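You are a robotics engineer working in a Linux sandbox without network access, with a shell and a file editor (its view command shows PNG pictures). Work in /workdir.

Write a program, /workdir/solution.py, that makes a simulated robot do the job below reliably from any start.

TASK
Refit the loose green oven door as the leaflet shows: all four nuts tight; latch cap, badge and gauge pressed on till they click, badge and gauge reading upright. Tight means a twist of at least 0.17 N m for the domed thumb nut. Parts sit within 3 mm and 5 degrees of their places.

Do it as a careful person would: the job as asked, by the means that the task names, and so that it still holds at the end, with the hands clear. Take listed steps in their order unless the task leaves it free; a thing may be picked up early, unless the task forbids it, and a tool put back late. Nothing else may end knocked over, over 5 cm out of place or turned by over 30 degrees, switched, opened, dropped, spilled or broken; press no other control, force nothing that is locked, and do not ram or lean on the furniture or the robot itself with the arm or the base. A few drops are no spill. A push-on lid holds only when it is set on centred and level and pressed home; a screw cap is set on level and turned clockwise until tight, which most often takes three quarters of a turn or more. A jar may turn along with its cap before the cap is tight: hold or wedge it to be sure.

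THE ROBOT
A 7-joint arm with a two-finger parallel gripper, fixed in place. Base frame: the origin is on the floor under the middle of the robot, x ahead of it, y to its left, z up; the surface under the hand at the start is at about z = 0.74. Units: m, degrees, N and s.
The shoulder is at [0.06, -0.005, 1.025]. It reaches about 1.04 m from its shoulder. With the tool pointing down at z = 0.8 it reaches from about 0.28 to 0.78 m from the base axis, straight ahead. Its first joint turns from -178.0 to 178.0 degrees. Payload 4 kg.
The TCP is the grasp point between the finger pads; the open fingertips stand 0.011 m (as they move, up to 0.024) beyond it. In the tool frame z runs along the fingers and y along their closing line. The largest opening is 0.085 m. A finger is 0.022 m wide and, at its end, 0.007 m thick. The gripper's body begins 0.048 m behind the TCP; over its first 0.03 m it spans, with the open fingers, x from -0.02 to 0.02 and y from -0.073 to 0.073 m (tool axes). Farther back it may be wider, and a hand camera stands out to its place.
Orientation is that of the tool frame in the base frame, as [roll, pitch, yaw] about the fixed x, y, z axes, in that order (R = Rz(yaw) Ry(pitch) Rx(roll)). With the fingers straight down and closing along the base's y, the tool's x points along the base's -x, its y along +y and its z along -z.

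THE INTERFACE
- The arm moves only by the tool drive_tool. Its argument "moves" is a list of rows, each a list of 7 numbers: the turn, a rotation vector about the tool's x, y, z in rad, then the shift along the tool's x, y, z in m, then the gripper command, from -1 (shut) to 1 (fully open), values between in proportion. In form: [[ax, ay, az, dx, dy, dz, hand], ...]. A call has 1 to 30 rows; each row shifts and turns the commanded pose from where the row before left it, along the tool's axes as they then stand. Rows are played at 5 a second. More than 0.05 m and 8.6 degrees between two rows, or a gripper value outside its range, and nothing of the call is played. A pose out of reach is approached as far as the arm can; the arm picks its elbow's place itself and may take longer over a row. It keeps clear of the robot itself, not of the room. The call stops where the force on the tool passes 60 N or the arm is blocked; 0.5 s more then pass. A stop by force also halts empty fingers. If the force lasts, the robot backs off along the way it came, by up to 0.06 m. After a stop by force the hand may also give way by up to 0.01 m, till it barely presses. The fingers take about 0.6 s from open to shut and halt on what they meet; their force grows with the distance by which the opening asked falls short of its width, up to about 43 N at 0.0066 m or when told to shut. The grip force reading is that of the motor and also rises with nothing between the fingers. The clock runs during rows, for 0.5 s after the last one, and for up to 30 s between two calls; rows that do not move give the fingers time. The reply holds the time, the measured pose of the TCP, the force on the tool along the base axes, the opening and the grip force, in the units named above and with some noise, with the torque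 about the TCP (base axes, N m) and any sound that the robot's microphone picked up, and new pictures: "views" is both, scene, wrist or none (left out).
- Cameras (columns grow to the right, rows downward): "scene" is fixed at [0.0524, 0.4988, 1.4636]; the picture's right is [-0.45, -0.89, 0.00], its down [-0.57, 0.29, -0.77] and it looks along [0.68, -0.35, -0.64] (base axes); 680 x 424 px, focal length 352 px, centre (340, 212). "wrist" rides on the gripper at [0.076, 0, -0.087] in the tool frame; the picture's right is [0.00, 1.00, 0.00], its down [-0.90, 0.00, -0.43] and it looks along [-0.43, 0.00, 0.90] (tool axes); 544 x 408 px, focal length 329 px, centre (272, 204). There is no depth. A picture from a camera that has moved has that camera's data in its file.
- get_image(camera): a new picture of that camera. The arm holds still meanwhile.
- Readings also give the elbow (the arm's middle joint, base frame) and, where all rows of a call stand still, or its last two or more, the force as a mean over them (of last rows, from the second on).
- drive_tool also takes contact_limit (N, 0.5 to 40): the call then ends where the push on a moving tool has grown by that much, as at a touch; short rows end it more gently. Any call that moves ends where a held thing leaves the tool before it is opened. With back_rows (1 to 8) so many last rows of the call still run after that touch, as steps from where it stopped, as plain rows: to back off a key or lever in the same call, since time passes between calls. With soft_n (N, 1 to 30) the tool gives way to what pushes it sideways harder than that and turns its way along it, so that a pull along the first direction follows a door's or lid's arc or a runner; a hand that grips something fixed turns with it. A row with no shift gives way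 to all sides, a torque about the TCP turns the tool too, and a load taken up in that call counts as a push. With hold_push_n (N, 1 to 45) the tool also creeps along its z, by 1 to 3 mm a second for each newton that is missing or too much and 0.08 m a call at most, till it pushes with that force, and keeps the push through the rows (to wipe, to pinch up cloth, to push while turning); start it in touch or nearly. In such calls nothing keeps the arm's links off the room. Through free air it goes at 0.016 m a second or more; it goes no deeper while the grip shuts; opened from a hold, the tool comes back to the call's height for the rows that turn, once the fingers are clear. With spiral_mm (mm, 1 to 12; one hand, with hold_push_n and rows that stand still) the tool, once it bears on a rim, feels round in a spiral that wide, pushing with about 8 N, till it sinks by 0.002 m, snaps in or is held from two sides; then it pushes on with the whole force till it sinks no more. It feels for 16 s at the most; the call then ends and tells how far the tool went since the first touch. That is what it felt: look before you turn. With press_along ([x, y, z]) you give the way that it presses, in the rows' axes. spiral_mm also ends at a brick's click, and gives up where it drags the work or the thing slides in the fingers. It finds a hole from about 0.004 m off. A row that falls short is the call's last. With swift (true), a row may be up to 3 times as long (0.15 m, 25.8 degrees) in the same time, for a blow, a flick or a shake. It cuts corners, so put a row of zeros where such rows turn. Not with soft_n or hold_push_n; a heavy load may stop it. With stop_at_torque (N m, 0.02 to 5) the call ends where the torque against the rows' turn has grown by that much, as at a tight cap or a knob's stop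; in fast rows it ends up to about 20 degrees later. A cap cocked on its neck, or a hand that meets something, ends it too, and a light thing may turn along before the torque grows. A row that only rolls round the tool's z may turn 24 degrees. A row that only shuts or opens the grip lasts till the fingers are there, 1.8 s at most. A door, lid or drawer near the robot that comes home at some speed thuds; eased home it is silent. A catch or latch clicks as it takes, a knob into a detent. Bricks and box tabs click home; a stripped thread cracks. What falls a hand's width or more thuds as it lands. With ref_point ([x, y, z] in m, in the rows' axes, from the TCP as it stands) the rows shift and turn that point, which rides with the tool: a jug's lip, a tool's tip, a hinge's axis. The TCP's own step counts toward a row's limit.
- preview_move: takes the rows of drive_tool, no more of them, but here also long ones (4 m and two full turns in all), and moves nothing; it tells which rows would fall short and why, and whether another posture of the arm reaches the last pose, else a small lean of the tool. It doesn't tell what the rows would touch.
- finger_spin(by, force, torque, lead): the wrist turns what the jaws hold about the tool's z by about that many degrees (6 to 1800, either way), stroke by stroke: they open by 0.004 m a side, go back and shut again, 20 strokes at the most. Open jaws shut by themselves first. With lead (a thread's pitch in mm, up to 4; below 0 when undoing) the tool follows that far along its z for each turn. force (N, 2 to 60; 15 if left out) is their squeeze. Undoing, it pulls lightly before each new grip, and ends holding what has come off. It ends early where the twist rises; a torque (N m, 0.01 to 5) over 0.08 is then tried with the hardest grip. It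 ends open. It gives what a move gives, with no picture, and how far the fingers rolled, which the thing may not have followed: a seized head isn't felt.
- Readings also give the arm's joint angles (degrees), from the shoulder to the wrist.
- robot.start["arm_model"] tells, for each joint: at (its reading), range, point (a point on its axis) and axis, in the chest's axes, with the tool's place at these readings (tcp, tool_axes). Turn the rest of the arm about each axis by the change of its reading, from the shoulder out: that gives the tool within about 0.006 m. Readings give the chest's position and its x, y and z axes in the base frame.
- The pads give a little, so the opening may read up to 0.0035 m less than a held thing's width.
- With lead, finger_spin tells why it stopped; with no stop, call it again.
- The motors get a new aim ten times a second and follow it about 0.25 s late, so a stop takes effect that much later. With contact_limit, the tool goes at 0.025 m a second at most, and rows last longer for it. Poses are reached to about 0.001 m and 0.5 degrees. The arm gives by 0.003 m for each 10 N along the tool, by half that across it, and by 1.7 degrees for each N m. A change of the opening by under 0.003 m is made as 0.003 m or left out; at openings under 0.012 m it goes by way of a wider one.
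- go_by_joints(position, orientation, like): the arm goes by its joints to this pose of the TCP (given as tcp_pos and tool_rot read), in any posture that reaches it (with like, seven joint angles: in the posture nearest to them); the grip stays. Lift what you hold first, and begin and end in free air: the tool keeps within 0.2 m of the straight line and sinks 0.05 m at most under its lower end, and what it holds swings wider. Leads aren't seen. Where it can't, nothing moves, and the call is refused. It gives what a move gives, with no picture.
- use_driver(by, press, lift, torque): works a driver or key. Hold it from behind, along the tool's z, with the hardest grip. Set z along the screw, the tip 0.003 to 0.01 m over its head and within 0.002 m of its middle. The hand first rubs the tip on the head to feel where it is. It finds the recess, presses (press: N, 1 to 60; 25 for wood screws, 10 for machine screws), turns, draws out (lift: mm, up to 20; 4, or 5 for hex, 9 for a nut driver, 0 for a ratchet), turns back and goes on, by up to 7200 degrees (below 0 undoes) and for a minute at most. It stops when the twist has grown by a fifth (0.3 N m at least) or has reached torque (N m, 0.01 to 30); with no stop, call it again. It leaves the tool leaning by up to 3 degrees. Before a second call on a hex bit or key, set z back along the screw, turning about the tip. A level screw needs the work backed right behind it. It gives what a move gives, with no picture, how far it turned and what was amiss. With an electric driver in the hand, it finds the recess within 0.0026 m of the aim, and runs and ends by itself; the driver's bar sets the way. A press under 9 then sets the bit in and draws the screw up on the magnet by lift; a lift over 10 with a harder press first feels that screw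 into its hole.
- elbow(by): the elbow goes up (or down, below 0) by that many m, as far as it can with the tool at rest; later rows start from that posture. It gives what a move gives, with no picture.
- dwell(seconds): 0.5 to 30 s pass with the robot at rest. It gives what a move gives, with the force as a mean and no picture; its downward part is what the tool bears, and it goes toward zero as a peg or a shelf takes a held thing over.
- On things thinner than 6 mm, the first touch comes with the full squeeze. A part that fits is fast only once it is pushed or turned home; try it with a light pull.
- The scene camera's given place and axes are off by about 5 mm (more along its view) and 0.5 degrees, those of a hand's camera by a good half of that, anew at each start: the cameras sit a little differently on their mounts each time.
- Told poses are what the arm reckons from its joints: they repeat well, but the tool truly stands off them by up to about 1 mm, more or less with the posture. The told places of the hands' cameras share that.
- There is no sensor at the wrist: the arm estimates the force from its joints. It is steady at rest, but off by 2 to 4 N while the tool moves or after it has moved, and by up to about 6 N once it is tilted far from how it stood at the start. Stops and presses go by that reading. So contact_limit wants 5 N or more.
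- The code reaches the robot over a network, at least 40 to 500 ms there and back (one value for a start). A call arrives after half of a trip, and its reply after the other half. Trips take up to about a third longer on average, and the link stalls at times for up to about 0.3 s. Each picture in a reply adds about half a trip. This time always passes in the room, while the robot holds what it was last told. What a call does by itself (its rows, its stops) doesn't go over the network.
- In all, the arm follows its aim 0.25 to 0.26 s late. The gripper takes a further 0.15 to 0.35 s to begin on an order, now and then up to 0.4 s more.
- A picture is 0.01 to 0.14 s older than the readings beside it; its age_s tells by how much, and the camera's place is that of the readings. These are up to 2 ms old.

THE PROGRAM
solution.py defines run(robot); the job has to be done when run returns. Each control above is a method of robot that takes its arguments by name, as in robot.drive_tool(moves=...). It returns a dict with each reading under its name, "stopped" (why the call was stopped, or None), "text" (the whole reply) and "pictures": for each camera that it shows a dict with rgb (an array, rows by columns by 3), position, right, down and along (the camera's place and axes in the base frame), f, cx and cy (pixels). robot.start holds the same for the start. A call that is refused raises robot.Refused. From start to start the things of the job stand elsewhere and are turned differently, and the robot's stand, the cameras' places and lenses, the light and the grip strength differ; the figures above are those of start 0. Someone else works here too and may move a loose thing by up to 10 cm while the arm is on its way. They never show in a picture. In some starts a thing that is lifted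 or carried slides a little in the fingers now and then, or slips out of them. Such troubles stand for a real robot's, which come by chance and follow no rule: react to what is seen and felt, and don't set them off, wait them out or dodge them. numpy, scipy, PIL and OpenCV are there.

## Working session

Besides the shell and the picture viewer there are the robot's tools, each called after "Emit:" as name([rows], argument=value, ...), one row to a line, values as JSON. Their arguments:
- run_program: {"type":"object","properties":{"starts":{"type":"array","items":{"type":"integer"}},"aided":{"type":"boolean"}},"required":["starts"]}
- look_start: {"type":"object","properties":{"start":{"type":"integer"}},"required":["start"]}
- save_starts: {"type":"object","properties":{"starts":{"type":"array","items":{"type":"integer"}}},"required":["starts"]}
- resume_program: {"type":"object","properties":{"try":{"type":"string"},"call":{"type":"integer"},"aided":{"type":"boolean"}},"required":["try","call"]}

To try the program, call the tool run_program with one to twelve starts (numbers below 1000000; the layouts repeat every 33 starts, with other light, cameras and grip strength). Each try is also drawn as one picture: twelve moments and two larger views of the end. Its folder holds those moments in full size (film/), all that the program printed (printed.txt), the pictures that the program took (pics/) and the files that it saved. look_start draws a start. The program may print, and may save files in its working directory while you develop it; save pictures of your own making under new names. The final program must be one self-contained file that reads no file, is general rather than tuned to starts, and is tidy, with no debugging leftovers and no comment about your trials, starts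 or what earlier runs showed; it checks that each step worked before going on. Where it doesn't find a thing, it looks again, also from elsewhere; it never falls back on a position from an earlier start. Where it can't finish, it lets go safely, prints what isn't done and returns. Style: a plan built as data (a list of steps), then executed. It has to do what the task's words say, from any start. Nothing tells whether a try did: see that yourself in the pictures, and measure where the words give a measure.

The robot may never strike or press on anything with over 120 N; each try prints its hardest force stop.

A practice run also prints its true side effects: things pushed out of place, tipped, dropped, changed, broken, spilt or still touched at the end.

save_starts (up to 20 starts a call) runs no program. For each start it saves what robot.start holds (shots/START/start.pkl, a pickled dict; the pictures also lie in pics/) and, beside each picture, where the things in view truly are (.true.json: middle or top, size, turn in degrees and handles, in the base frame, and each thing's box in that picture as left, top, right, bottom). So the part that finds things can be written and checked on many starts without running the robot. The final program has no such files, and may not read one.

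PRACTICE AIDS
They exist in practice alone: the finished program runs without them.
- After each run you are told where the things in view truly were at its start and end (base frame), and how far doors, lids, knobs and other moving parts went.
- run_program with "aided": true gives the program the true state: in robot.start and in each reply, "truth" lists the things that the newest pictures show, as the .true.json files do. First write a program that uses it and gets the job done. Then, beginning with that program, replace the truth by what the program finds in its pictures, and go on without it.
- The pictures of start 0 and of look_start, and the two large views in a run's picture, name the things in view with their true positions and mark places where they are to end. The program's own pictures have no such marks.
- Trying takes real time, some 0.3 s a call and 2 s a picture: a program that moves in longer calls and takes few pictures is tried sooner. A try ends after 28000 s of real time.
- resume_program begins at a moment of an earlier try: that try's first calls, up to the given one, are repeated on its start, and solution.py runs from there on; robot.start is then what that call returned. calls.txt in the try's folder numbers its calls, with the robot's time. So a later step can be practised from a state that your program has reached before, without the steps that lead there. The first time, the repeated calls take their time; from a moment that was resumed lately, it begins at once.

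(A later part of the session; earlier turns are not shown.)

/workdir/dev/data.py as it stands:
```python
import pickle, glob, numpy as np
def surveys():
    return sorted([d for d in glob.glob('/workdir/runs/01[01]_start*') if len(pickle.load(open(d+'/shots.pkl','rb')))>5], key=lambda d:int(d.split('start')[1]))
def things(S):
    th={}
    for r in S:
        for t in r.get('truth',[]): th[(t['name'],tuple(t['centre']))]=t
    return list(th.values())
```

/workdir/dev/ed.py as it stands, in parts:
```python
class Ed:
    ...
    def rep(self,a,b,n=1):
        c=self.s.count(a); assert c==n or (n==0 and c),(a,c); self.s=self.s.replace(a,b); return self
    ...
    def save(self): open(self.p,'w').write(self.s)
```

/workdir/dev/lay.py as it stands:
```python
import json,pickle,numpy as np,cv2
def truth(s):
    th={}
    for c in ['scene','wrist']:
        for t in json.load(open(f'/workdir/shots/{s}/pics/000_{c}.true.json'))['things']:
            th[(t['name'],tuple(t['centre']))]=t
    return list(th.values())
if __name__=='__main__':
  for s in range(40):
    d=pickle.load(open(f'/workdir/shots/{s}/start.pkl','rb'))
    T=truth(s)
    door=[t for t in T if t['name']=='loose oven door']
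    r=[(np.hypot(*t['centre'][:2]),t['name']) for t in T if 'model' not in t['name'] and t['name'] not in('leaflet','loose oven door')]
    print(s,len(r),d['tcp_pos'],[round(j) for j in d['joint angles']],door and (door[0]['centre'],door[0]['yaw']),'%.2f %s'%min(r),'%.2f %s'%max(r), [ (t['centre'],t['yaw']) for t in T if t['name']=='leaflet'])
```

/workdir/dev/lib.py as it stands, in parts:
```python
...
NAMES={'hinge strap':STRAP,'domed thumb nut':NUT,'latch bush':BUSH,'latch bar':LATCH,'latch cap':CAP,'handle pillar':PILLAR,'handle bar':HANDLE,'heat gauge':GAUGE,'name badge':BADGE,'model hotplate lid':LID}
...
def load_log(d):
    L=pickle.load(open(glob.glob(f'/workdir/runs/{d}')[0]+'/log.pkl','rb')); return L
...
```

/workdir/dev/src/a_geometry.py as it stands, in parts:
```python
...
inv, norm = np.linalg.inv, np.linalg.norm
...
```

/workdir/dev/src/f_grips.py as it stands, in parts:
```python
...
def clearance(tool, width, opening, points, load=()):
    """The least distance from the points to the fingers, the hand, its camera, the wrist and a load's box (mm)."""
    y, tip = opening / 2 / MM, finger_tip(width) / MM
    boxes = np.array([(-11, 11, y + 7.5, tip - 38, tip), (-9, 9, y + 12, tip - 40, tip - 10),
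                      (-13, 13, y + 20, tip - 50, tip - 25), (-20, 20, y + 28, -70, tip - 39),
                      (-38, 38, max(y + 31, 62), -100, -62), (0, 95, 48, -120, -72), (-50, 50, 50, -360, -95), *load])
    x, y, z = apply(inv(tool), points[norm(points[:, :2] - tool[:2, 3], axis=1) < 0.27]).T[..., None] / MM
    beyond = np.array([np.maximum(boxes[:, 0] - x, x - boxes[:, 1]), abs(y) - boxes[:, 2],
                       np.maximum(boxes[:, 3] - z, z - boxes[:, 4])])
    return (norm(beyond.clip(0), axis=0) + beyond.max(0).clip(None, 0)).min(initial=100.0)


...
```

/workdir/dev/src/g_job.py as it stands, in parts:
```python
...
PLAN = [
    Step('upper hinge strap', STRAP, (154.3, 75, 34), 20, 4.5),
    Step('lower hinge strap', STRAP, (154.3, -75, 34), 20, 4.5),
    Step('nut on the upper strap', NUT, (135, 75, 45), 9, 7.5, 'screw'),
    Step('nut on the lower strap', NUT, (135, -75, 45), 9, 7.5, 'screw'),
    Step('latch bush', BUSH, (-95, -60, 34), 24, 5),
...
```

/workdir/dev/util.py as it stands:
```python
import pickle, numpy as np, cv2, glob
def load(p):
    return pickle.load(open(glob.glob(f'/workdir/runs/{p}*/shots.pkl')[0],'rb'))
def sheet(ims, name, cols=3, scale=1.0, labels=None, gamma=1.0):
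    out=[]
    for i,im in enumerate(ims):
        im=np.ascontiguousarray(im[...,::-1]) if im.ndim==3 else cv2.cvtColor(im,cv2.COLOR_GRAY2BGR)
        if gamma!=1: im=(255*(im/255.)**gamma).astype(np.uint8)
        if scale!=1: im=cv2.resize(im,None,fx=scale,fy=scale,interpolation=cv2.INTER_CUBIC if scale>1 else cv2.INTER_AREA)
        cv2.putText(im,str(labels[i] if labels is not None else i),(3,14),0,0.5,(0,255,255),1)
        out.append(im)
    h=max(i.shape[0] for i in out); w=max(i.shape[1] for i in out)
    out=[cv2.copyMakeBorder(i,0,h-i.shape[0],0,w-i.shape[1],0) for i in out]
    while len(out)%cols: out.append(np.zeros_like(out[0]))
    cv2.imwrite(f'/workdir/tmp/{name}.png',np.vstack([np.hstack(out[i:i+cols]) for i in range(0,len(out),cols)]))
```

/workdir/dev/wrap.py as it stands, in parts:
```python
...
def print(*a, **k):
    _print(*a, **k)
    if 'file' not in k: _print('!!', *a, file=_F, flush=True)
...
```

```bash
cd /workdir; cat dev/exp3.py; cat dev/wrap.py; cat dev/build.sh; cat dev/lib.py; cat dev/show.sh
```

```text
# ======== drop experiment
import random
def _run(robot):
    job = Job(robot); arm = job.arm
    job.find_door(); job.survey(); rng = random.Random(int(job.door[0, 3] * 1e5))
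    free = max(range(-150, 151, 10), key=lambda u: min(norm(p.spine()[:, :2] - apply(job.door, (u * MM, -0.15, 0))[:2], axis=1).min() for p in job.loose))
    yaw = heading(job.door); yaw += 180 * (abs(wrap(yaw - bearing(downward(job.door[:3, 3], 0)))) > 90)
    arm.opening = 28 * MM
    for d in rng.sample([9, 11, 13, 15, 17, 19, 21, 23], 3):
        tool = downward(apply(job.door, (free * MM, (-134.4 - d - 14) * MM, 2 * MM + finger_tip(0.028))), yaw)
        if stretch(tool): break
        arm.go(*job.way_to(raised(tool, 0.04), tool[2, 3] + 0.05), rest=3)
        r = arm.note(arm.play(arm.route([tool], 3 * MM), contact_limit=5))
        q = apply(inv(job.door), arm.at[:3, 3]) / MM
        _say('PROBE', d, 'gap %.1f tip %.1f w %.1f' % (-134.4 - q[1] - arm.width * 500, q[2] - finger_tip(arm.width) / MM, arm.width / MM), bool(r['stopped']), r['force'])
        arm.go(raised(tool, 0.05))
    order = [2, 2, 2, 2, 2, 2, 7, 7, 6, 6, 5, 5, 4, 0, 0, 9, 12, 13]; rng.shuffle(order)
    for n, k in enumerate(order):
        step = job.step = PLAN[k]
        if not any(p.kind is step.kind for p in job.loose): continue
        _say('==', k, step.what)
        try:
            part = max([p for p in job.loose if p.kind is step.kind], key=lambda p: p.score)
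            grip = job.line_up(part, step)
            if not grip or not job.grasp(part, grip):
                _say('!! not taken'); job.loose.remove(part); continue
            if n % 4 == 3 and not any(p.on_door for p in job.loose):
                job.put_down(); grip = job.line_up(part, step)
                if not grip or not job.grasp(part, grip):
                    _say('!! not taken again'); continue
            goal = raised(job.seated_tool(step, job.door), (step.rise + 9) * MM) if grip.fits else raised(job.door @ pose((0.03, -0.02, 0.046)) @ pose(yaw=heading(inv(job.door) @ part.pose)) @ inv(job.in_hand), 0)
            path = arm.route(job.carry_to(goal), 0.047)[:5]; at = rng.choice([1, 2])
            steps = [inv(a) @ b for a, b in zip([arm.aim] + path, path)]
            arm.note(robot.drive_tool(moves=[[*map(float, turn_of(s)), *map(float, s[:3, 3]), -1.0 if i < at else 0.6] for i, s in enumerate(steps)], views='wrist'))
            place = part.pose[:3, 3]; job.loose.remove(part); job.held = None
            before = len(job.loose); job.search_near(step.kind, place)
            T = [t for t in arm.reply['truth'] if _NAMES.get(t['name']) is step.kind and all(norm(np.array(t['centre'][:2]) - p.pose[:2, 3]) > 0.015 for p in job.loose[:before])]
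            t = min(T, key=lambda t: norm(np.array(t['centre']) - place), default=None)
            _say('DROP', step.kind.name.replace(' ', '_'), at, len(_LOG) - 1, t and (t['tilt'], round(t['foot_top_z'][0] * 1000 - 740), round(norm(np.array(t['centre'][:2]) - place[:2]) * 1000)),
                 [(round(p.score, 2), t and round(norm(np.array(t['centre'][:2]) - p.pose[:2, 3]) * 1000)) for p in job.loose[before:]])
            _LOG[-1]['dropped'] = t
            del job.loose[before:]
            if t: job.loose.append(Part(step.kind if t['tilt'] < 8 else LID, pose((*t['centre'][:2], t['foot_top_z'][0]), t['yaw'])))
        except Trouble as e:
            _say('!!', e); job.held = None; job.let_go()
_NAMES={'hinge strap':STRAP,'domed thumb nut':NUT,'latch bush':BUSH,'latch bar':LATCH,'latch cap':CAP,'handle pillar':PILLAR,'handle bar':HANDLE,'heat gauge':GAUGE,'name badge':BADGE}


# ======== development wrapper
import pickle, time, traceback, sys
_run, _LOG, _JOB = run, [], []
_F = open('log.txt', 'w')
def _say(*a): print(*a, file=_F, flush=True)
def _strip(r):
    r = {k: v for k, v in r.items() if k != 'arm_model'}
    if r.get('pictures'):
        r['pictures'] = {c: {**p, 'rgb': cv2.imencode('.png', p['rgb'])[1]} for c, p in r['pictures'].items()}
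    return r
_PLAIN = {'t','tcp_pos','tool_rot','force','ft_torque','grip_width','grip_force','stopped','text','pictures','truth','joint angles','elbow','chest position','chest axes','mean force','arm_model',"joints allow a turn about the tool's z of"}
class _Spy:
    def __init__(self, robot):
        self.r, self.Refused, self.start = robot, robot.Refused, robot.start
        _LOG.append(dict(name='start', reply=_strip(robot.start)))
    def __getattr__(self, name):
        def call(**kw):
            if name == 'finger_spin' and QUICK and _JOB[0].step is not None and PLAN.index(_JOB[0].step) in QUICK:
                r = dict(self.r.finger_spin(**{**kw, 'by': 300})); r['stopped'] = 'twist (quick)'; r['fingers rolled'] = 2150
            else:
                r = getattr(self.r, name)(**kw)
            j = _JOB[0]; f = sys._getframe(1); stack = []
            while f: stack.append(f.f_code.co_name); f = f.f_back
            stack = [s for s in stack if hasattr(Job, s) and s not in ('look', 'carry_out')]
            _LOG.append(dict(name=name, kw=kw, reply=_strip(r), where=stack[:1], step=j.step and PLAN.index(j.step), door=j.door, mount=j.mount,
                             in_hand=j.in_hand if j.held else None, loose=[(p.kind.name, p.pose) for p in j.loose]))
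            if 'tcp_pos' in r:
                p = np.array(r['tcp_pos']) if j.door is None else apply(inv(j.door), r['tcp_pos'])
                _say('  #%d %.0fs %s %s%s uvz %s F %s w %.1f J %s %s %s' % (len(_LOG) - 1, r['t'], stack[:1], name if name != 'drive_tool' else len(kw['moves']),
                     {k: v for k, v in kw.items() if k not in ('moves', 'position', 'orientation', 'like')} or '', (p * 1000).round(1).tolist(), np.round(r['force']).astype(int).tolist(), r['grip_width'] * 1000,
                     [round(a) for a in r['joint angles']], r['stopped'] or '', {k: v for k, v in r.items() if k not in _PLAIN} or ''))
            return r
        return call
_init, _carry, _fit, _read = Job.__init__, Job.carry_out, fit, read_print
def _new_init(self, robot): _JOB.append(self); self.step = None; _init(self, robot)
def _new_carry(self, step):
    self.step = step; _say('==', PLAN.index(step), step.what, 'real %.0f' % (time.time() - _T0)); _carry(self, step)
def fit(shape, T, views, *a, **k):
    U, m = _fit(shape, T, views, *a, **k); who = sys._getframe(1).f_code.co_name
    if who == '<genexpr>': who = sys._getframe(2).f_code.co_name
    if hasattr(Job, who):
        e = inv(T) @ U
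        _LOG[-1].setdefault('fits', []).append((who, T, U, m))
        _say('     fit', who, '%.2f' % m, (e[:3, 3] * 1000).round(1).tolist(), np.degrees(turn_of(e)).round(1).tolist())
    return U, m
def read_print(kind, T, view):
    U, m = _read(kind, T, view); _say('     print %.2f turn %.1f' % (m, heading(inv(T) @ U))); return U, m
_print = print
def print(*a, **k):
    _print(*a, **k)
    if 'file' not in k: _print('!!', *a, file=_F, flush=True)
Job.__init__, Job.carry_out = _new_init, _new_carry
def run(robot):
    global _T0
    _T0 = time.time()
    try: _run(_Spy(robot))
    except Exception: print(traceback.format_exc()[-900:])
    finally:
        pickle.dump(_LOG, open('log.pkl', 'wb')); _say('real %.0f' % (time.time() - _T0))
#!/bin/bash
# usage: build.sh final | build.sh dev "QUICK list"
cd /workdir/dev
cat src/*.py > ../solution.py
if [ "$1" = dev ]; then echo "QUICK = $2" >> ../solution.py; cat wrap.py >> ../solution.py; fi
python -c "import ast;ast.parse(open('/workdir/solution.py').read())" && wc -l ../solution.py
import glob
for f in sorted(glob.glob('/workdir/dev/src/*.py')): exec(compile(open(f).read(),f,'exec'))
from util import sheet
from data import *
import time, sys
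def tool_of(r): return screw(r['tcp_pos'], Rot.from_euler('xyz', r['tool_rot'], degrees=True).as_rotvec())
def view_of(r,mount=np.eye(4)): return View(r['pictures']['wrist'],mount,tool_of(r),r['grip_width'])
NAMES={'hinge strap':STRAP,'domed thumb nut':NUT,'latch bush':BUSH,'latch bar':LATCH,'latch cap':CAP,'handle pillar':PILLAR,'handle bar':HANDLE,'heat gauge':GAUGE,'name badge':BADGE,'model hotplate lid':LID}
def true_pose(t): return pose((*t['centre'][:2],t['foot_top_z'][0]),t['yaw'])
def overlay(v,items,box=None,scale=3,pad=15,gamma=0.85,mask=False):
    uv=np.vstack([v.edges(s,T)[1] for s,T in items]+[np.zeros((0,2))])
    if box is None:
        if not len(uv): return np.zeros((10,10,3),np.uint8)
        box=np.r_[uv.min(0)-pad,uv.max(0)+pad]
    x0,y0,x1,y1=np.clip(np.array(box).astype(int),0,[543,407,544,408])
    rgb=v.rgb.copy()
    if mask: rgb[cv2.dilate(v.free,None)>v.free]=(0,255,255)
    im=cv2.resize((255*(rgb[y0:y1,x0:x1].clip(0,255)/255.)**gamma).astype(np.uint8),None,fx=scale,fy=scale,interpolation=cv2.INTER_CUBIC)
    for q in ((uv-[x0,y0]+.5)*scale-.5): cv2.circle(im,(int(q[0]*16),int(q[1]*16)),8,(255,0,255),-1,cv2.LINE_AA,4)
    return im
def load_log(d):
    L=pickle.load(open(glob.glob(f'/workdir/runs/{d}')[0]+'/log.pkl','rb')); return L
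def log_view(e,mount=None):
    r=e['reply']; p=dict(r['pictures']['wrist']); p['rgb']=cv2.imdecode(p['rgb'],1)
    return View(p,e['mount'] if mount is None else mount,tool_of(r),r['grip_width'])
#!/bin/bash
# show.sh RUN from to
sed -e "s/{.contact_limit.: \([0-9]*\)}/CL\1/; s/stopped in row \([0-9]*\): the force on the tool changed.*/TOUCH/; s/{'views': 'wrist'}/V/; s/; the commanded pose is now the measured one//; s/(the readings are from after the stop)//; s/'hold_push_n'/P/; s/{'by': 1800.*1.0}//; s/\[//g; s/\]//g; s/'//g; s/, / /g" /workdir/runs/$1/log.txt | awk -v a=$2 -v b=$3 '/^  #/{n=substr($1,2)+0} n>=a&&n<=b' | awk '/fit recognise/{if(!r)printf "     rec"; r=1; printf " %s",$3; next} {if(r)print ""; r=0; print}' | cut -c1-${4:-170}
```

```bash
cd /workdir/runs; for d in 014_*; do echo "== $d"; grep -E '^(PROBE|!!)' $d/log.txt | cut -c1-150; done | head -150
```

```text
== 014_start133
PROBE 21 gap 20.9 tip 1.0 w 28.9 False [-0.7, -0.2, 1.8]
PROBE 9 gap 8.5 tip 28.3 w 28.9 True [0.1, -0.2, 1.3]
PROBE 15 gap 14.4 tip 1.3 w 28.9 False [-0.2, -0.2, 1.8]
!! not taken
== 014_start135
PROBE 19 gap 18.8 tip 0.9 w 27.5 False [0.5, -0.8, 1.0]
PROBE 11 gap 11.0 tip 28.2 w 27.5 True [0.0, 0.2, 1.3]
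PROBE 9 gap 9.2 tip 28.5 w 27.5 True [0.3, 0.9, 0.8]
!! the arm was stopped on its way: stopped in row 8: the held thing left the tool; the commanded pose is now the measured one
!! not taken
!! not taken
== 014_start136
PROBE 9 gap 9.1 tip 28.5 w 27.6 True [-1.8, -1.4, 0.0]
PROBE 21 gap 21.0 tip 2.4 w 27.6 False [-1.6, -0.5, 0.9]
PROBE 15 gap 14.6 tip 1.5 w 27.6 False [-1.1, 0.6, -0.7]
!! not taken
!! not taken
== 014_start138
PROBE 23 gap 22.9 tip 1.3 w 28.8 False [0.7, 0.6, -0.5]
PROBE 13 gap 14.2 tip 12.2 w 28.4 True [0.3, -0.9, -1.6]
PROBE 21 gap 20.5 tip 1.1 w 28.8 False [0.9, 2.6, -0.4]
== 014_start141
PROBE 19 gap 18.9 tip 1.1 w 28.3 False [-0.8, 0.7, -0.4]
PROBE 9 gap 9.2 tip 27.9 w 28.3 True [-2.1, 0.6, 1.1]
PROBE 23 gap 22.4 tip 1.2 w 28.3 False [-1.2, 0.3, 0.9]
!! not taken
== 014_start143
PROBE 17 gap 16.7 tip 0.8 w 27.5 False [-0.3, 0.6, 1.6]
PROBE 15 gap 15.2 tip 1.2 w 27.5 False [-1.1, -0.7, 0.0]
PROBE 19 gap 18.9 tip 1.1 w 27.5 False [-1.9, 0.0, 0.5]
!! not taken
== 014_start147
PROBE 11 gap 10.5 tip 27.9 w 28.0 True [0.3, -1.2, 0.1]
PROBE 9 gap 9.3 tip 28.3 w 28.0 True [-0.1, 0.3, -0.6]
PROBE 19 gap 18.6 tip 1.4 w 28.0 False [-0.8, -0.1, 0.1]
!! not taken
!! not taken
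== 014_start152
PROBE 11 gap 10.6 tip 28.2 w 28.1 True [0.5, 0.2, 2.3]
PROBE 13 gap 13.4 tip 24.9 w 28.1 True [-1.5, 0.5, 1.8]
== 014_start155
PROBE 13 gap 14.3 tip 18.2 w 27.8 True [-1.2, -0.7, 0.3]
PROBE 9 gap 8.4 tip 28.4 w 27.8 True [1.0, 0.4, 1.0]
PROBE 15 gap 15.1 tip 1.1 w 27.8 False [0.1, -0.9, 0.8]
!! not taken
== 014_start158
PROBE 11 gap 10.2 tip 28.1 w 28.8 True [-0.6, 0.7, 0.0]
PROBE 19 gap 19.3 tip 2.8 w 28.8 False [-0.3, 1.1, 0.9]
PROBE 15 gap 14.9 tip 1.2 w 28.8 False [-1.7, 0.7, 0.6]
!! the arm falls short of a pose
!! 980, in look
== 014_start160
PROBE 19 gap 19.4 tip 0.6 w 28.1 False [0.2, 0.9, 0.0]
PROBE 9 gap 8.2 tip 28.2 w 28.1 True [-0.8, 1.4, 1.6]
PROBE 17 gap 17.5 tip 0.9 w 28.1 False [-0.3, 2.1, 0.7]
!! not taken
== 014_start162
!! not taken
!! not taken
```

```bash
cd /workdir/runs; for d in 014_*; do echo "== $d"; grep -E '^(DROP)' $d/log.txt | cut -c6-80 | tr '\n' ';' | sed 's/np.float64//g'; echo; done
```

```text
== 014_start133
hinge_strap 1 30 (0, 0, 2) [((1.48), 1)];nut 1 42 (0, 0, 4) [((1.03), 2)];nut 1 54 (0, 0, 2) [((0.88), 2)];badge 2 68 None [((1.15), None)];pillar 2 77 None [((1.24), None)];latch_bush 2 86 None [((1.35), None)];latch_cap 2 110 None [];nut 2 119 None [((1.05), None)];nut 1 131 None [];nut 1 143 None [((1.03), None)];handle_bar 1 161 None [];pillar 2 170 None [((1.2), None)];latch_bar 1 179 None [((1.25), None)];hinge_strap 1 197 None [];nut 1 209 None [((0.86), None)];
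== 014_start135
pillar 1 30 (0, 0, 1) [((1.33), 0)];latch_cap 2 42 (0, 0, 9) [((1.42), 0)];hinge_strap 2 51 (0, 0, 2) [((1.48), 1)];latch_cap 2 77 (0, 0, 1) [((1.39), 1)];latch_bar 1 95 (0, 34, 1) [];latch_bush 2 104 (0, 0, 1) [((1.17), 1)];nut 2 116 (0, 0, 4) [((0.98), 3)];hinge_strap 1 125 (89, -3, 11) [];handle_bar 1 134 (0, 0, 2) [((1.5), 1)];pillar 2 143 (90, -3, 87) [];latch_bar 2 152 (0, 34, 1) [];badge 2 161 (0, 0, 6) [((1.3), 0)];nut 1 173 (0, 0, 3) [((0.95), 3)];nut 1 185 (0, 0, 2) [((1.0), 1)];nut 1 197 (0, 0, 26) [((1.04), 3)];
== 014_start136
hinge_strap 1 30 (0, 0, 3) [((1.54), 2)];handle_bar 2 39 (90, 0, 24) [];nut 2 51 (0, 0, 3) [((1.02), 2)];latch_bar 1 69 (0, 34, 3) [];hinge_strap 2 78 (0, 0, 12) [((1.45), 2)];nut 1 99 (0, 0, 2) [((0.96), 2)];latch_bush 1 108 (0, 0, 3) [((1.3), 2)];nut 1 120 (0, 0, 6) [((0.91), 2)];pillar 2 129 (90, 0, 43) [];pillar 1 138 (0, 0, 1) [((1.12), 1)];nut 2 150 (0, 0, 4) [((1.07), 1)];nut 2 162 (0, 0, 2) [((1.05), 2)];latch_cap 2 174 (180, 0, 15) [((1.44), 2)];latch_bar 1 183 (0, 34, 0) [];gauge 1 192 (0, 0, 12) [((1.21), 1)];
== 014_start138
latch_bar 2 30 (0, 0, 8) [((1.23), 2)];latch_bar 1 39 (0, 0, 7) [((1.15), 1)];hinge_strap 2 48 (0, 0, 40) [((1.29), 1)];latch_bush 2 66 (0, 34, 43) [];pillar 1 75 (0, 0, 3) [((1.17), 1)];nut 1 87 (0, 0, 4) [((0.92), 4)];nut 1 96 (0, 0, 2) [((0.89), 3)];latch_cap 2 108 (180, 0, 13) [((1.21), 1)];nut 2 120 (0, 0, 3) [((0.98), 4)];nut 1 132 (0, 0, 3) [((0.86), 5)];badge 2 141 (160, 0, 30) [((1.04), 1)];handle_bar 1 150 (0, 0, 5) [((1.42), 1)];pillar 2 159 (0, 0, 1) [((1.23), 1)];gauge 1 168 (0, 0, 15) [((1.34), 0)];hinge_strap 2 177 (0, 0, 6) [((1.33), 1)];nut 2 189 (0, 0, 2) [((0.96), 5)];nut 1 198 (0, 0, 5) [((0.84), 1)];
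== 014_start141
badge 1 32 (0, 0, 8) [((1.3), 1)];gauge 2 50 (0, 34, 13) [];pillar 1 59 (0, 0, 3) [((1.13), 1)];nut 2 71 (0, 0, 1) [((1.04), 4)];nut 2 83 (0, 0, 2) [((0.85), 2)];nut 2 95 (180, 0, 44) [((0.89), 1)];latch_bush 2 104 (180, 0, 25) [((1.39), 1)];nut 2 116 (0, 0, 3) [((1.09), 4)];hinge_strap 2 125 (0, 0, 14) [];handle_bar 2 134 (0, 0, 35) [((1.4), 2)];latch_bar 2 143 (0, 0, 3) [((1.24), 1)];pillar 1 152 (0, 0, 2) [((1.26), 1)];nut 2 164 (0, 0, 3) [((1.02), 4)];latch_bar 2 173 (0, 0, 5) [((1.26), 2)];hinge_strap 1 182 (0, 0, 1) [((1.21), 1)];nut 2 194 (0, 0, 21) [((1.01), 3)];
== 014_start143
hinge_strap 2 30 (0, 0, 4) [((1.42), 1)];pillar 1 39 (0, 0, 4) [((1.16), 0)];latch_bush 2 48 (0, 0, 2) [((1.35), 1)];latch_cap 1 71 (0, 34, 2) [];nut 1 83 (0, 0, 2) [((0.98), 3)];nut 2 95 (0, 0, 3) [((1.02), 3)];nut 1 107 (90, 0, 18) [((1.01), 6)];gauge 2 116 (0, 0, 25) [((1.19), 0)];latch_bar 2 125 (0, 0, 31) [((1.14), 1)];pillar 2 134 (90, -3, 26) [];latch_cap 1 145 (0, 34, 1) [];badge 2 154 (0, 0, 7) [((1.14), 0)];nut 1 175 (43, -3, 61) [((0.86), 3)];latch_bar 2 184 (0, 0, 7) [((1.15), 0)];handle_bar 1 193 (0, 0, 0) [((1.46), 2)];nut 2 206 (0, 0, 1) [((0.96), 2)];nut 1 215 (0, 0, 2) [((0.92), 2)];
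== 014_start147
handle_bar 2 32 (0, 0, 2) [((1.34), 2)];nut 2 44 (180, 0, 8) [((0.92), 1)];pillar 1 62 (0, 34, 2) [];nut 1 74 (0, 0, 1) [((0.95), 3)];gauge 1 83 (0, 0, 8) [((1.2), 2)];hinge_strap 2 92 (0, 0, 0) [((1.34), 1)];latch_bar 1 101 (0, 0, 3) [((1.18), 1)];nut 1 115 (0, 0, 1) [((0.75), 4)];badge 2 124 (0, 0, 5) [((1.25), 0)];latch_bar 2 133 (0, 0, 6) [((1.17), 0)];nut 1 145 (0, 0, 1) [((0.79), 1)];latch_bush 2 154 (0, 0, 7) [((1.31), 1)];latch_cap 2 163 (0, 0, 6) [((1.29), 1)];latch_cap 2 172 (90, -2, 9) [((1.06), 4)];nut 2 184 (180, 0, 23) [((0.83), 1)];pillar 2 193 (0, 0, 3) [((0.94), 1)];
== 014_start152
badge 1 27 (0, 0, 1) [((1.33), 1)];latch_bush 1 36 (0, 0, 1) [((1.38), 1)];latch_cap 1 48 (0, 0, 72) [((0.95), 1)];nut 1 68 (0, 34, 4) [];latch_bar 1 77 (0, 0, 2) [((1.27), 1)];nut 1 89 (0, 0, 14) [((0.99), 2)];pillar 1 98 (0, 0, 1) [((1.34), 1)];hinge_strap 2 107 (0, 0, 7) [((1.12), 1)];pillar 2 116 (90, -4, 27) [];handle_bar 1 125 (0, 0, 3) [((1.45), 1)];nut 2 137 (0, 0, 11) [((1.0), 2)];hinge_strap 1 146 (0, 0, 1) [((1.1), 1)];gauge 2 155 (0, 0, 16) [((1.23), 1)];nut 1 164 (0, 0, 79) [((1.0), 6)];latch_cap 1 173 (0, -694, 113) [];nut 1 184 (0, 34, 1) [];latch_bar 2 193 (0, 0, 3) [((1.28), 1)];nut 2 202 (0, 0, 5) [((1.1), 3)];
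== 014_start155
pillar 2 30 (90, -3, 26) [];latch_bar 2 39 (0, 0, 1) [((1.21), 1)];nut 2 51 (0, 0, 4) [((1.0), 97)];nut 1 74 (0, 34, 1) [];latch_cap 2 83 None [((1.32), None)];badge 1 92 None [((1.14), None)];latch_bush 2 101 None [((1.26), None)];gauge 1 110 None [((1.11), None)];latch_bar 1 119 None [((1.2), None)];pillar 1 128 None [((1.14), None)];handle_bar 1 137 None [((1.47), None)];hinge_strap 1 146 None [((1.39), None)];nut 1 158 None [((0.9), None)];hinge_strap 1 168 None [((1.41), None)];nut 1 180 None [((0.98), None)];nut 2 191 None [((0.77), None)];
== 014_start158
latch_cap 1 33 (0, 0, 4) [((1.45), 1)];pillar 2 42 (0, 0, 0) [((1.21), 0)];nut 1 51 (0, 0, 1) [((1.05), 3)];latch_bush 2 69 (0, 34, 38) [];latch_bar 1 78 (0, 0, 2) [((1.24), 1)];gauge 2 87 (0, 0, 18) [((1.2), 1)];hinge_strap 1 96 (24, -1, 22) [((1.24), 0)];nut 1 108 (0, 0, 1) [((0.9), 1)];nut 1 117 (0, 0, 29) [((1.06), 3)];nut 1 129 (0, 0, 17) [((1.04), 3)];handle_bar 1 138 (0, 0, 7) [((1.24), 2)];hinge_strap 2 147 (0, 0, 4) [((1.42), 1)];latch_bar 1 156 (0, 0, 2) [((1.2), 1)];pillar 2 165 (0, 0, 3) [((1.17), 1)];nut 1 174 (0, 0, 1) [((1.0), 2)];nut 2 186 (180, 0, 32) [((0.91), 2)];
== 014_start160
latch_bush 2 30 (0, 0, 3) [((1.39), 1)];latch_bar 2 39 (0, 0, 6) [((1.28), 2)];nut 2 51 (0, 0, 3) [((0.86), 2)];nut 2 74 (0, 34, 28) [];nut 2 88 (0, 0, 4) [((1.12), 2)];nut 1 100 (0, 0, 2) [((1.0), 1)];nut 2 112 (0, 0, 2) [((0.79), 2)];latch_cap 2 121 (90, -2, 90) [((1.18), 3)];handle_bar 1 130 (0, 0, 4) [((1.28), 1)];pillar 1 139 (90, -4, 25) [];gauge 1 148 (0, 0, 6) [((1.12), 1)];badge 2 157 (0, 0, 19) [((1.17), 1)];latch_bar 1 166 (0, 0, 4) [((1.23), 1)];pillar 2 175 (0, 0, 2) [((1.18), 1)];hinge_strap 2 184 (0, 0, 6) [((1.5), 1)];nut 2 195 (0, 34, 11) [];
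== 014_start162
badge 1 23 (0, 0, 2) [((1.31), 1)];latch_cap 2 35 (0, 0, 89) [((1.34), 0)];nut 1 58 (0, 34, 1) [((0.93), 171)];pillar 1 67 (0, 0, 4) [((1.04), 1)];hinge_strap 1 76 (0, 0, 1) [((1.33), 1)];nut 2 88 (0, 0, 3) [((0.94), 2)];nut 2 100 (0, 34, 11) [((0.74), 177)];latch_cap 1 112 (0, 0, 68) [((1.37), 1)];handle_bar 2 121 (0, 0, 9) [((1.36), 1)];latch_bar 2 130 (0, 0, 7) [((1.06), 1)];latch_bar 2 139 (0, 0, 2) [((1.09), 1)];gauge 1 148 (0, 0, 20) [((1.21), 0)];nut 1 160 (0, 0, 82) [((0.86), 4)];latch_bush 1 169 (0, 0, 1) [((1.33), 1)];pillar 1 178 (0, 0, 2) [((1.04), 1)];hinge_strap 2 187 (0, 0, 1) [((1.36), 1)];
```

```bash
cd /workdir/runs; for d in 014_*; do grep -B9 -E '^!! not taken' $d/log.txt | sed -e "s/^/${d#014_start} /" | grep -vE 'fit recognise' | sed -e "s/{.contact_limit.: \([0-9]*\)}/CL\1/; s/stopped in row \([0-9]*\): the force on the tool changed.*/TOUCH/; s/{'views': 'wrist'}/V/; s/\[//g; s/\]//g; s/'//g; s/, / /g" | cut -c1-150; done | head -120
```

```text
133   #55 167s line_up 14V uvz -36.1 -184.0 130.4 F 0 -1 2 w 85.0 J -24 17 -30 130 10 46 -13  
133      print 0.85 turn 30.5
133   #56 170s line_up 7V uvz -37.0 -184.2 70.8 F 0 0 1 w 85.0 J -18 27 -24 134 18 33 -20  
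133      print 0.87 turn -0.0
133   #57 172s grasp 4 uvz -36.9 -184.1 70.6 F 0 0 1 w 62.4 J -18 27 -24 134 17 33 -21  
133   #58 174s grasp 8CL10 uvz -35.9 -184.5 37.9 F 0 1 1 w 62.4 J -13 32 -19 136 22 25 -24 TOUCH
133   #59 175s grasp 1 uvz -36.2 -184.2 77.7 F -1 1 0 w 62.4 J -18 25 -24 134 16 34 -20  
133 !! not taken
135   #62 180s let_go 4 uvz 68.6 -25.1 114.1 F 1 0 -1 w 12.8 J 31 34 -1 98 0 48 -4  
135 == 2 nut on the upper strap
135   #63 184s line_up 20V uvz 242.7 2.8 125.4 F 1 1 1 w 84.7 J 30 45 29 78 -23 63 -88  
135 !! not taken
135 == 12 heat gauge
135   #64 190s line_up 22V uvz -258.7 -179.8 127.4 F 1 2 1 w 84.7 J 75 24 -8 115 5 42 -41  
135      print 0.88 turn -137.5
135   #65 196s line_up 25V uvz -257.2 -178.5 68.2 F 0 1 1 w 84.7 J 52 38 -41 118 40 39 76  
135      print 0.10 turn 153.5
135 !! not taken
136      print 0.76 turn -0.0
136   #81 240s grasp 4 uvz -395.6 241.1 66.7 F -1 -2 0 w 73.2 J 52 83 64 32 -26 54 -60  
136   #82 242s grasp 8CL10 uvz -395.6 241.8 26.0 F -1 -3 -2 w 73.2 J 51 86 63 31 -25 52 -63  
136   #83 244s shut_on 1 uvz -395.7 243.3 34.3 F -2 -3 6 w 0.0 J 51 86 64 31 -25 52 -63  
136   #84 246s ease_off 6 uvz -395.7 243.3 34.3 F -3 -2 6 w 0.0 J 51 86 64 30 -25 53 -63  
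136   #85 247s let_go 1 uvz -395.5 243.2 34.8 F -2 -2 0 w 12.7 J 51 86 64 31 -25 53 -63  
136   #86 248s let_go 4 uvz -395.0 242.8 67.5 F 0 -1 -1 w 12.7 J 51 83 63 31 -24 55 -61  
136   #87 250s let_go 2 uvz -395.9 242.6 74.1 F 0 -2 0 w 12.7 J 52 82 63 31 -24 55 -61  
136 !! not taken
136 --
136   #194 551s line_up 8V uvz 352.2 -36.3 65.4 F -3 -1 0 w 85.3 J -27 55 25 67 -23 62 128  
136 !! not taken
141   #19 72s  8 uvz -0.2 -171.6 65.4 F -2 0 1 w 28.3 J 58 31 26 122 -26 32 -58  
141   #20 76s  14CL5 uvz -0.0 -170.9 24.8 F -1 0 1 w 28.3 J 54 37 21 123 -30 25 -54  
141 PROBE 23 gap 22.4 tip 1.2 w 28.3 False -1.2 0.3 0.9
141   #21 77s  2 uvz 0.5 -171.3 76.2 F 0 1 -1 w 28.3 J 59 30 27 121 -24 34 -59  
141 == 6 latch cap
141   #22 83s line_up 23V uvz -143.6 -185.9 127.0 F -1 -1 2 w 85.3 J 58 22 -5 117 2 41 26  
141   #23 85s line_up 7V uvz -143.5 -186.2 66.7 F -1 0 0 w 85.3 J 59 30 -4 121 4 30 24  
141 !! not taken
143   #156 432s line_up 7V uvz 362.2 128.4 66.4 F -1 1 0 w 85.3 J 46 56 30 91 -26 -2 -11  
143   #157 434s grasp 4 uvz 361.7 129.4 66.7 F -1 -1 1 w 66.3 J 46 56 30 90 -26 -2 -11  
143   #158 436s grasp 8CL10 uvz 362.3 128.9 27.2 F 0 0 1 w 66.3 J 45 60 27 90 -26 -6 -11  
143   #159 438s shut_on 1 uvz 362.3 132.0 36.6 F -2 -2 12 w 0.0 J 45 60 27 90 -26 -6 -11  
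143   #160 440s ease_off 6 uvz 362.3 132.1 36.6 F -1 -1 9 w 0.0 J 45 60 28 90 -26 -5 -11  
143   #161 441s let_go 1 uvz 361.6 132.1 36.9 F -1 0 1 w 12.9 J 45 59 28 90 -26 -6 -11  
143   #162 443s let_go 4 uvz 362.0 129.0 70.5 F 0 -1 -1 w 12.9 J 46 56 29 91 -25 -2 -10  
143   #163 444s let_go 2 uvz 361.3 132.5 76.4 F -1 -1 1 w 12.9 J 47 56 30 90 -26 -1 -11  
143 !! not taken
147   #19 71s  8 uvz 119.3 -167.9 65.9 F -1 0 1 w 28.0 J -29 24 22 136 -24 22 -19  
147   #20 74s  14CL5 uvz 119.6 -167.0 25.0 F -1 0 0 w 28.0 J -36 32 12 138 -31 13 -13  
147 PROBE 19 gap 18.6 tip 1.4 w 28.0 False -0.8 -0.1 0.1
147   #21 76s  2 uvz 120.0 -167.8 75.7 F 0 -1 -1 w 28.0 J -27 23 24 136 -22 25 -20  
147 == 0 upper hinge strap
147   #22 81s line_up 18V uvz 324.3 58.2 125.0 F 0 0 0 w 85.2 J -42 46 4 70 -3 64 53  
147   #23 84s line_up 7V uvz 324.3 58.4 64.9 F 0 0 -1 w 85.2 J -42 51 4 73 -3 56 53  
147 !! not taken
147 --
147   #103 323s line_up 7V uvz 384.1 -35.8 66.9 F 1 -1 1 w 84.8 J -33 54 43 79 -39 62 52  
147 !! not taken
155 DROP nut 1 158 None (np.float64(0.9) None)
155 == 2 nut on the upper strap
155   #159 497s line_up 18V uvz -470.5 137.0 128.2 F -1 0 3 w 85.1 J 85 72 34 23 -33 58 3  
155 !! not taken
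160   #72 199s search_near 9V uvz 9.9 -26.6 232.0 F 1 2 0 w 85.1 J 76 21 15 97 8 56 -68  
160   #73 202s search_near 13V uvz -2.8 -23.0 231.6 F 0 2 0 w 85.1 J 58 17 -2 102 1 47 0  
160   #74 206s search_near 13V uvz -12.3 -31.9 232.0 F 0 0 0 w 85.1 J 39 23 -18 95 -6 57 67  
160 DROP nut 2 74 (0 34 28) 
160 == 0 upper hinge strap
160   #75 211s line_up 20V uvz 315.0 187.5 125.6 F 0 2 -1 w 85.1 J 32 67 18 27 -16 88 -26  
160   #76 214s line_up 7V uvz 314.4 187.9 65.9 F 0 1 0 w 85.1 J 32 69 17 33 -16 79 -25  
160 !! not taken
162   #14 56s line_up 8V uvz 379.2 -30.5 66.1 F 0 -1 -1 w 85.3 J -50 44 2 87 -2 48 8  
162 !! not taken
162 --
162 DROP nut 2 88 (0 0 3) (np.float64(0.94) 2)
162 == 2 nut on the upper strap
162   #89 252s line_up 22V uvz -220.4 226.0 130.4 F 0 -1 -1 w 85.3 J 35 47 16 73 8 55 106  
162 !! not taken
```

```bash
cd /workdir/dev; cat > t_nt.py <<'E'
from lib import *
for run,i in [('133',58),('135',63),('135',65),('136',83),('136',194),('141',23),('143',159),('147',23),('147',103),('155',159),('160',76),('162',14),('162',89)]:
    L=load_log('014_start'+run); 
    j=i
    while not L[j]['reply'].get('pictures'): j-=1
    e=L[j]; k=PLAN[e['step']].kind; p=np.array(e['reply']['tcp_pos'])
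    T=[t for t in e['reply'].get('truth',[]) if NAMES.get(t['name']) is k]
    t=min(T,key=lambda t:norm(np.array(t['centre'][:2])-p[:2]),default=None)
    f=e.get('fits',[])
    b=max(f,key=lambda x:x[3]) if f else None
    print(run,i,k.name,'match',b and round(b[3],2),'err',b and t and np.round((b[2][:2,3]-t['centre'][:2])*1000,1),'tilt',t and t['tilt'], len(e['reply'].get('truth',[])))
for run in('133','155'):
    L=load_log('014_start'+run)
    print([(i,len(e['reply'].get('truth',[]))) for i,e in enumerate(L[:100]) if e['reply'].get('pictures')])
E
python t_nt.py; ./show.sh 014_start158 186 200; tail -5 ../runs/014_start158/printed.txt; ./show.sh 014_start135 52 62
```

```text
133 58 gauge match 0.45 err [-0.6 -0.3] tilt 0 16
135 63 nut match 0.1 err [ 4.4 85.7] tilt 0 16
135 65 gauge match 0.1 err [ 44.6 -33.4] tilt 0 15
136 83 badge match 0.74 err [-1.1 -0.8] tilt 0 15
136 194 nut match 0.07 err [39.  20.3] tilt 0 16
141 23 latch cap match 0.08 err [-48.   47.7] tilt 0 15
143 159 hinge strap match 0.47 err [-0.8  1.7] tilt 0 16
147 23 hinge strap match 0.14 err [-45.5  24. ] tilt 0 16
147 103 nut match 0.25 err [ 4.8 -7. ] tilt 0 16
155 159 nut match 0.12 err None tilt None 0
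160 76 hinge strap match 0.11 err [  4.  -53.7] tilt 0 16
162 14 nut match 0.11 err [-49.6  10.2] tilt 0 16
162 89 nut match 0.15 err [234.9 254.8] tilt 0 16
[(0, 16), (2, 16), (3, 16), (4, 16), (5, 15), (6, 16), (7, 16), (8, 16), (9, 16), (10, 16), (11, 16), (12, 16), (22, 16), (23, 16), (27, 16), (28, 16), (29, 16), (30, 16), (31, 16), (32, 16), (39, 16), (40, 16), (41, 16), (42, 16), (43, 16), (44, 16), (51, 16), (52, 16), (53, 16), (54, 16), (55, 16), (56, 16), (60, 16), (61, 16), (65, 0), (66, 0), (67, 0), (68, 0), (69, 0), (70, 0), (74, 0), (75, 0), (76, 0), (77, 0), (78, 0), (79, 0), (83, 0), (84, 0), (85, 0), (86, 0), (87, 0), (88, 0)]
[(0, 16), (2, 16), (3, 15), (4, 15), (5, 15), (6, 16), (7, 16), (8, 16), (9, 16), (10, 16), (11, 16), (12, 16), (22, 16), (23, 16), (27, 16), (28, 15), (29, 15), (30, 15), (31, 15), (32, 15), (36, 15), (37, 15), (38, 15), (39, 15), (40, 16), (41, 16), (48, 16), (49, 16), (50, 16), (51, 16), (52, 16), (53, 16), (71, 16), (72, 16), (73, 16), (74, 16), (75, 16), (76, 16), (80, 0), (81, 0), (82, 0), (83, 0), (84, 0), (85, 0), (89, 0), (90, 0), (91, 0), (92, 0), (93, 0), (94, 0), (98, 0), (99, 0)]
  #186 502s search_near 13V uvz 276.4 -18.2 231.1 F -2 1 0 w 85.3 J 92 -44 106 91 35 66 33  
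DROP nut 2 186 (180 0 32) (np.float64(0.91) 2)
== 13 name badge
  #187 508s line_up 20V uvz -274.7 163.9 148.2 F -1 0 1 w 85.3 J 175 -71 96 60 72 93 37  {out of reach approached as far as the arm can: row 16 (row 16: joint 1 at its en
  #188 509s line_up 3V uvz -274.7 165.2 148.4 F 0 0 0 w 85.3 J 175 -71 96 61 72 92 37  {out of reach approached as far as the arm can: row 1 (row 1: joint 1 at its end (1
  #189 509s line_up 3V uvz -274.9 166.0 148.5 F 0 1 0 w 85.3 J 175 -71 96 60 72 92 37  {out of reach approached as far as the arm can: row 1 (row 1: joint 1 at its end (1
!! the arm falls short of a pose
  #190 510s let_go 1 uvz -274.8 166.0 148.4 F 0 1 0 w 85.3 J 175 -71 96 61 72 92 37  
  #191 511s let_go 4 uvz -272.8 167.3 161.5 F 0 1 -1 w 85.3 J 175 -70 95 59 71 94 37  {out of reach approached as far as the arm can: row 2 (row 2: joint 1 at its end (1 
  #192 512s let_go 3 uvz -271.2 167.8 168.9 F 0 1 -2 w 85.3 J 176 -70 95 59 71 94 37  {out of reach approached as far as the arm can: row 1 (row 1: joint 1 at its end (1 
  #193 513s let_go 2 uvz -271.5 167.9 174.2 F 0 1 -1 w 85.3 J 176 -69 95 58 71 95 38  {out of reach approached as far as the arm can: row 1 (row 1: joint 1 at its end (1 
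!! 980 in look
    self.arm.go(*goals rest=1 views=wrist)
    ~~~~~~~~~~~^^^^^^^^^^^^^^^^^^^^^^^^^^^^^^^
  File "solution.py" line 197 in go
    raise Trouble(the arm falls short of a pose)
<run_path>.Trouble: the arm falls short of a pose

During handling of the above exception another exception occurred:

Traceback (most recent call last):
  File "solution.py" line 1399 in run
    try: _run(_Spy(robot))
         ~~~~^^^^^^^^^^^^^
  File "solution.py" line 1448 in _run
    _say(!! e); job.held = None; job.let_go()
                                    ~~~~~~~~~~^^
  File "solution.py" line 1132 in let_go
    arm.go(within_reach(raised(arm.aim 0.04)) step=0.02 rest=1)
    ~~~~~~^^^^^^^^^^^^^^^^^^^^^^^^^^^^^^^^^^^^^^^^^^^^^^^^^^^^^^^^
  File "solution.py" line 197 in go
    raise Trouble(the arm falls short of a pose)
<run_path>.Trouble: the arm falls short of a pose

real 1258
    ~~~~~~^^^^^^^^^^^^^^^^^^^^^^^^^^^^^^^^^^^^^^^^^^^^^^^^^^^^^^^^
  File "solution.py", line 197, in go
    raise Trouble('the arm falls short of a pose')
<run_path>.Trouble: the arm falls short of a pose

  #52 157s line_up 13V uvz 244.8 1.1 125.8 F 0 1 1 w 84.7 J 18 43 6 77 -5 60 4  
     rec 0.22 0.22 0.22 0.22 0.32 0.32
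  #53 162s line_up 19V uvz 242.2 1.9 65.6 F 0 2 0 w 84.7 J 32 50 31 81 -28 56 -84  
     rec 0.33 0.33 0.33 0.33 0.33 0.33
  #54 164s grasp 4 uvz 242.2 3.6 66.0 F 0 2 1 w 44.9 J 32 50 31 81 -28 56 -84  
  #55 167s grasp 8CL10 uvz 242.5 3.4 25.8 F 0 0 0 w 44.9 J 31 54 29 82 -30 52 -83  
  #56 169s shut_on 1 uvz 242.6 3.5 25.9 F 1 0 0 w 24.0 J 31 54 29 82 -30 52 -83  
  #57 170s grasp 1 uvz 242.6 3.5 25.9 F 0 0 0 w 44.0 J 31 54 29 82 -30 52 -83  
  #58 173s grasp 12 uvz 242.8 3.0 26.2 F 0 2 -1 w 44.0 J 18 51 6 81 -7 48 -10  
  #59 174s shut_on 1 uvz 242.7 3.1 26.3 F 0 2 -1 w 24.9 J 18 51 6 81 -7 48 -10  
  #60 177s put_down 11 uvz 67.9 -25.2 73.6 F 0 0 0 w 0.0 J 31 38 -1 100 1 42 -4 stopped in row 8: the held thing left the tool {stopped in row 8: the held thing left the 
!! the arm was stopped on its way: stopped in row 8: the held thing left the tool
  #61 178s let_go 1 uvz 68.0 -25.3 73.6 F 0 0 0 w 12.8 J 31 38 -1 100 0 42 -4  
  #62 180s let_go 4 uvz 68.6 -25.1 114.1 F 1 0 -1 w 12.8 J 31 34 -1 98 0 48 -4  
== 2 nut on the upper strap
```

```bash
cd /workdir/dev; cat t_plan.py; cat data.py; grep -E '^  #' ../runs/014_start158/log.txt | sed -e 's/.*#\([0-9]*\) .*\[.\(.*\).\] .* J \[\(.*\)\] .*/\1 \2 \3/' | awk 'NR>160 && NR<188' | cut -c1-80
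```

```text
from lib import *
from lay import truth
SEATS={STRAP:(154.3,-75,34),NUT:(135,75,45),BUSH:(-95,-60,34),LATCH:(-147.2,-60,42),CAP:(-95,-60,50),PILLAR:(-72,25,34),HANDLE:(-120.8,25,60),GAUGE:(25,70,34),BADGE:(25,-85,34)}
cases=[];n=st=0
for d in surveys(): cases.append((int(d.split('start')[1]),things(pickle.load(open(d+'/shots.pkl','rb')))))
for s in range(33):
    if s not in [c[0]%33 for c in cases]: cases.append((s,truth(s)))
for s,TH in cases:
    door=[true_pose(t) for t in TH if t['name']=='loose oven door']
    if not door: print(s,'no door'); continue
    door=door[0]; L=[true_pose(t)@pose((0,-.0965,0)) for t in TH if t['name']=='leaflet']
    parts=[Part(NAMES[t['name']],true_pose(t)) for t in TH if t['name'] in NAMES]; line='%d(%d):'%(s,len(parts)); t0=time.time()
    for p in parts:
        if p.kind is LID: continue
        obs=np.vstack([skin(DOOR,door),apply(door,SURROUNDINGS)]+[apply(l,LEAFLET_SHEET) for l in L]+[skin(o.kind.shape,o.pose) for o in parts if o is not p])
        g=plan_grip(p,door@pose(np.array(SEATS[p.kind])*MM),obs,[])
        if g is None: line+=' !!'+p.kind.name; continue
        n+=1; st+=not g.fits
        room=clearance(g.tool,g.hold.width*MM,g.opening,obs[obs[:,2]>.743]); tl,yaw=tilt_and_yaw(g.tool)
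        lean=np.degrees(np.arcsin(g.tool[2,0])); sk=0 if g.hold.round else wrap(2*(yaw-heading(p.pose)))/2
        if room<4 or abs(sk)>15 or abs(winding(g.tool))>130: line+=' [%s x%d l%d s%d w%d r%.0f m%d%s]'%(p.kind.name.split()[-1 if p.kind not in(LATCH,HANDLE) else 0],g.hold.x,round(lean),round(sk),winding(g.tool),room,g.opening/MM-g.hold.width,'' if g.fits else ' stage')
    if line[-1]!=':' or time.time()-t0>9: print(line,'%.1fs'%(time.time()-t0))
print(n,st)
import pickle, glob, numpy as np
def surveys():
    return sorted([d for d in glob.glob('/workdir/runs/01[01]_start*') if len(pickle.load(open(d+'/shots.pkl','rb')))>5], key=lambda d:int(d.split('start')[1]))
def things(S):
    th={}
    for r in S:
        for t in r.get('truth',[]): th[(t['name'],tuple(t['centre']))]=t
    return list(th.values())
161 , 1,  88, 49, 63, 127, -65, 48, 63
162 1, 1, - 89, 41, 76, 120, -48, 60, 52
163 , 1,  106, 12, 61, 116, 2, 52, -62
164 , 0,  90, 4, 48, 121, -5, 43, 6
165 , 0, - 73, 9, 43, 115, -24, 57, 88
166 , 1,  49, 26, 70, 132, -27, 52, 40
167 , 0,  38, 35, 58, 136, -40, 42, 52
168 1, 1,  38, 35, 58, 136, -40, 42, 52
169 , 2,  31, 40, 49, 138, -51, 35, 60
170 , 1,  31, 40, 49, 138, -51, 35, 60
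171 , 1,  34, 40, 58, 120, -37, 54, 48
172 , 2, - 90, 40, 125, 131, -29, 63, -14
173 2, 0, - 105, 24, 137, 135, -29, 55, 45
174 1, 0,  117, 9, 146, 130, -22, 58, 98
175 , 0,  121, -38, 152, 93, 20, 54, -20
176 , 1,  121, -44, 152, 96, 26, 46, -26
177 , 1,  121, -44, 152, 96, 27, 47, -26
178 , 1,  122, -48, 154, 97, 30, 42, -28
179 , 1,  122, -48, 154, 97, 29, 42, -28
180 , 1,  122, -48, 154, 97, 29, 42, -28
181 , 0, - 111, -55, 133, 98, 52, 51, 44
182 , 1,  111, -55, 133, 98, 52, 52, 44
183 1, 0,  115, -48, 131, 96, 42, 57, 30
184 , 2, - 124, -28, 149, 90, 30, 64, -84
185 1, 1, - 103, -29, 128, 97, 30, 54, -24
186 2, 1,  92, -44, 106, 91, 35, 66, 33
187 1, 0,  175, -71, 96, 60, 72, 93, 37
```

```bash
cd /workdir/dev; cat ed.py; python - <<'E'
from ed import Ed
Ed('f_grips.py').rep("""(-11, 11, y + 7.5, tip - 38, tip), (-9, 9, y + 12, tip - 40, tip - 10),
                      (-13, 13, y + 20, tip - 50, tip - 25), (-20, 20, y + 28, -70, tip - 39),""","""(-11, 11, y + 7.5, tip - 38, tip), (-11, 11, y + 14.4, tip - 40, tip - 6),
                      (-13, 13, y + 20, tip - 50, tip - 34), (-20, 20, y + 28, -70, tip - 42),""").save()
E
sed -i 's/obs=np.vstack(\[skin(DOOR,door),/obs=np.vstack([skin(DOOR,door),apply(door,lattice((-194.7,194.7),(-134.4,134.4),(34,34),4.5)*MM),/' t_plan.py; python t_plan.py
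```

```text
class Ed:
    def __init__(self,p): self.p='/workdir/dev/src/'+p; self.s=open(self.p).read()
    def rep(self,a,b,n=1):
        c=self.s.count(a); assert c==n or (n==0 and c),(a,c); self.s=self.s.replace(a,b); return self
    def between(self,a,b,new):
        assert self.s.count(a)==1,(a,self.s.count(a))
        i=self.s.index(a); j=self.s.index(b,i+1) if b else len(self.s); self.s=self.s[:i]+new+self.s[j:]; return self
    def save(self): open(self.p,'w').write(self.s)
0(16): [nut x0 l0 s0 w-33 r2 m20] 3.4s
1(16): [nut x0 l0 s0 w-17 r3 m20] 3.9s
4(16): [badge x0 l45 s40 w-61 r57 m45 stage] 3.6s
6(16): [strap x-4 l0 s0 w15 r2 m18] [nut x0 l0 s0 w-112 r3 m20] 3.6s
7(16): [strap x-4 l0 s0 w35 r3 m18] [badge x-8 l0 s0 w133 r28 m18] 3.9s
9(16): [strap x-4 l0 s0 w32 r3 m18] [handle x-35 l20 s0 w-18 r1 m6 stage] [nut x0 l0 s0 w-17 r2 m20] 7.4s
10(16): [strap x-16 l10 s20 w-64 r18 m27 stage] 3.8s
13(16): [strap x-30 l45 s-20 w8 r16 m27 stage] [badge x0 l35 s30 w-62 r30 m35 stage] 4.7s
15(16): [strap x-4 l0 s0 w46 r4 m11] 3.6s
18(16): [strap x-4 l0 s0 w18 r3 m18] [strap x-4 l30 s20 w-30 r17 m27 stage] 3.1s
25(16): [nut x0 l0 s0 w-32 r2 m20] 3.0s
32(16): [nut x0 l0 s0 w9 r3 m20] [badge x0 l35 s-40 w60 r60 m45 stage] 3.1s
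34(16): [nut x0 l0 s0 w-17 r3 m20] 4.0s
38(16): [badge x28 l30 s-20 w50 r20 m27 stage] 3.6s
3 no door
8(14): [nut x0 l0 s0 w-118 r2 m20] 3.7s
11 no door
12(15): [strap x-4 l0 s0 w40 r2 m18] [nut x0 l0 s0 w-90 r2 m20] [nut x0 l0 s0 w107 r4 m20] 3.7s
14(14): [handle x0 l0 s0 w-38 r3 m11] 3.7s
16(14): [nut x0 l0 s0 w-131 r8 m20] 4.3s
19(14): [strap x-4 l0 s0 w18 r2 m18] [nut x0 l0 s0 w-109 r2 m20] 3.6s
20(11): [handle x0 l0 s0 w-19 r3 m18] [latch x38 l0 s0 w-25 r3 m18] 3.0s
23(14): [nut x0 l0 s0 w-11 r2 m20] [cap x0 l0 s0 w28 r1 m20] 3.6s
24(14): [cap x0 l0 s0 w22 r2 m20] 4.1s
27(15): [handle x0 l0 s0 w-38 r4 m18] [nut x0 l0 s0 w-113 r4 m20] 3.3s
28(14): [nut x0 l0 s0 w-33 r3 m20] [badge x0 l0 s0 w39 r3 m18] 3.4s
29(14): [nut x0 l0 s0 w138 r25 m20] 4.0s
30(14): [handle x0 l0 s0 w-21 r2 m6] 3.9s
31(14): [nut x0 l0 s0 w-96 r4 m20] [cap x0 l0 s0 w14 r3 m20] [badge x-8 l0 s0 w-13 r2 m18] 4.0s
445 91
```

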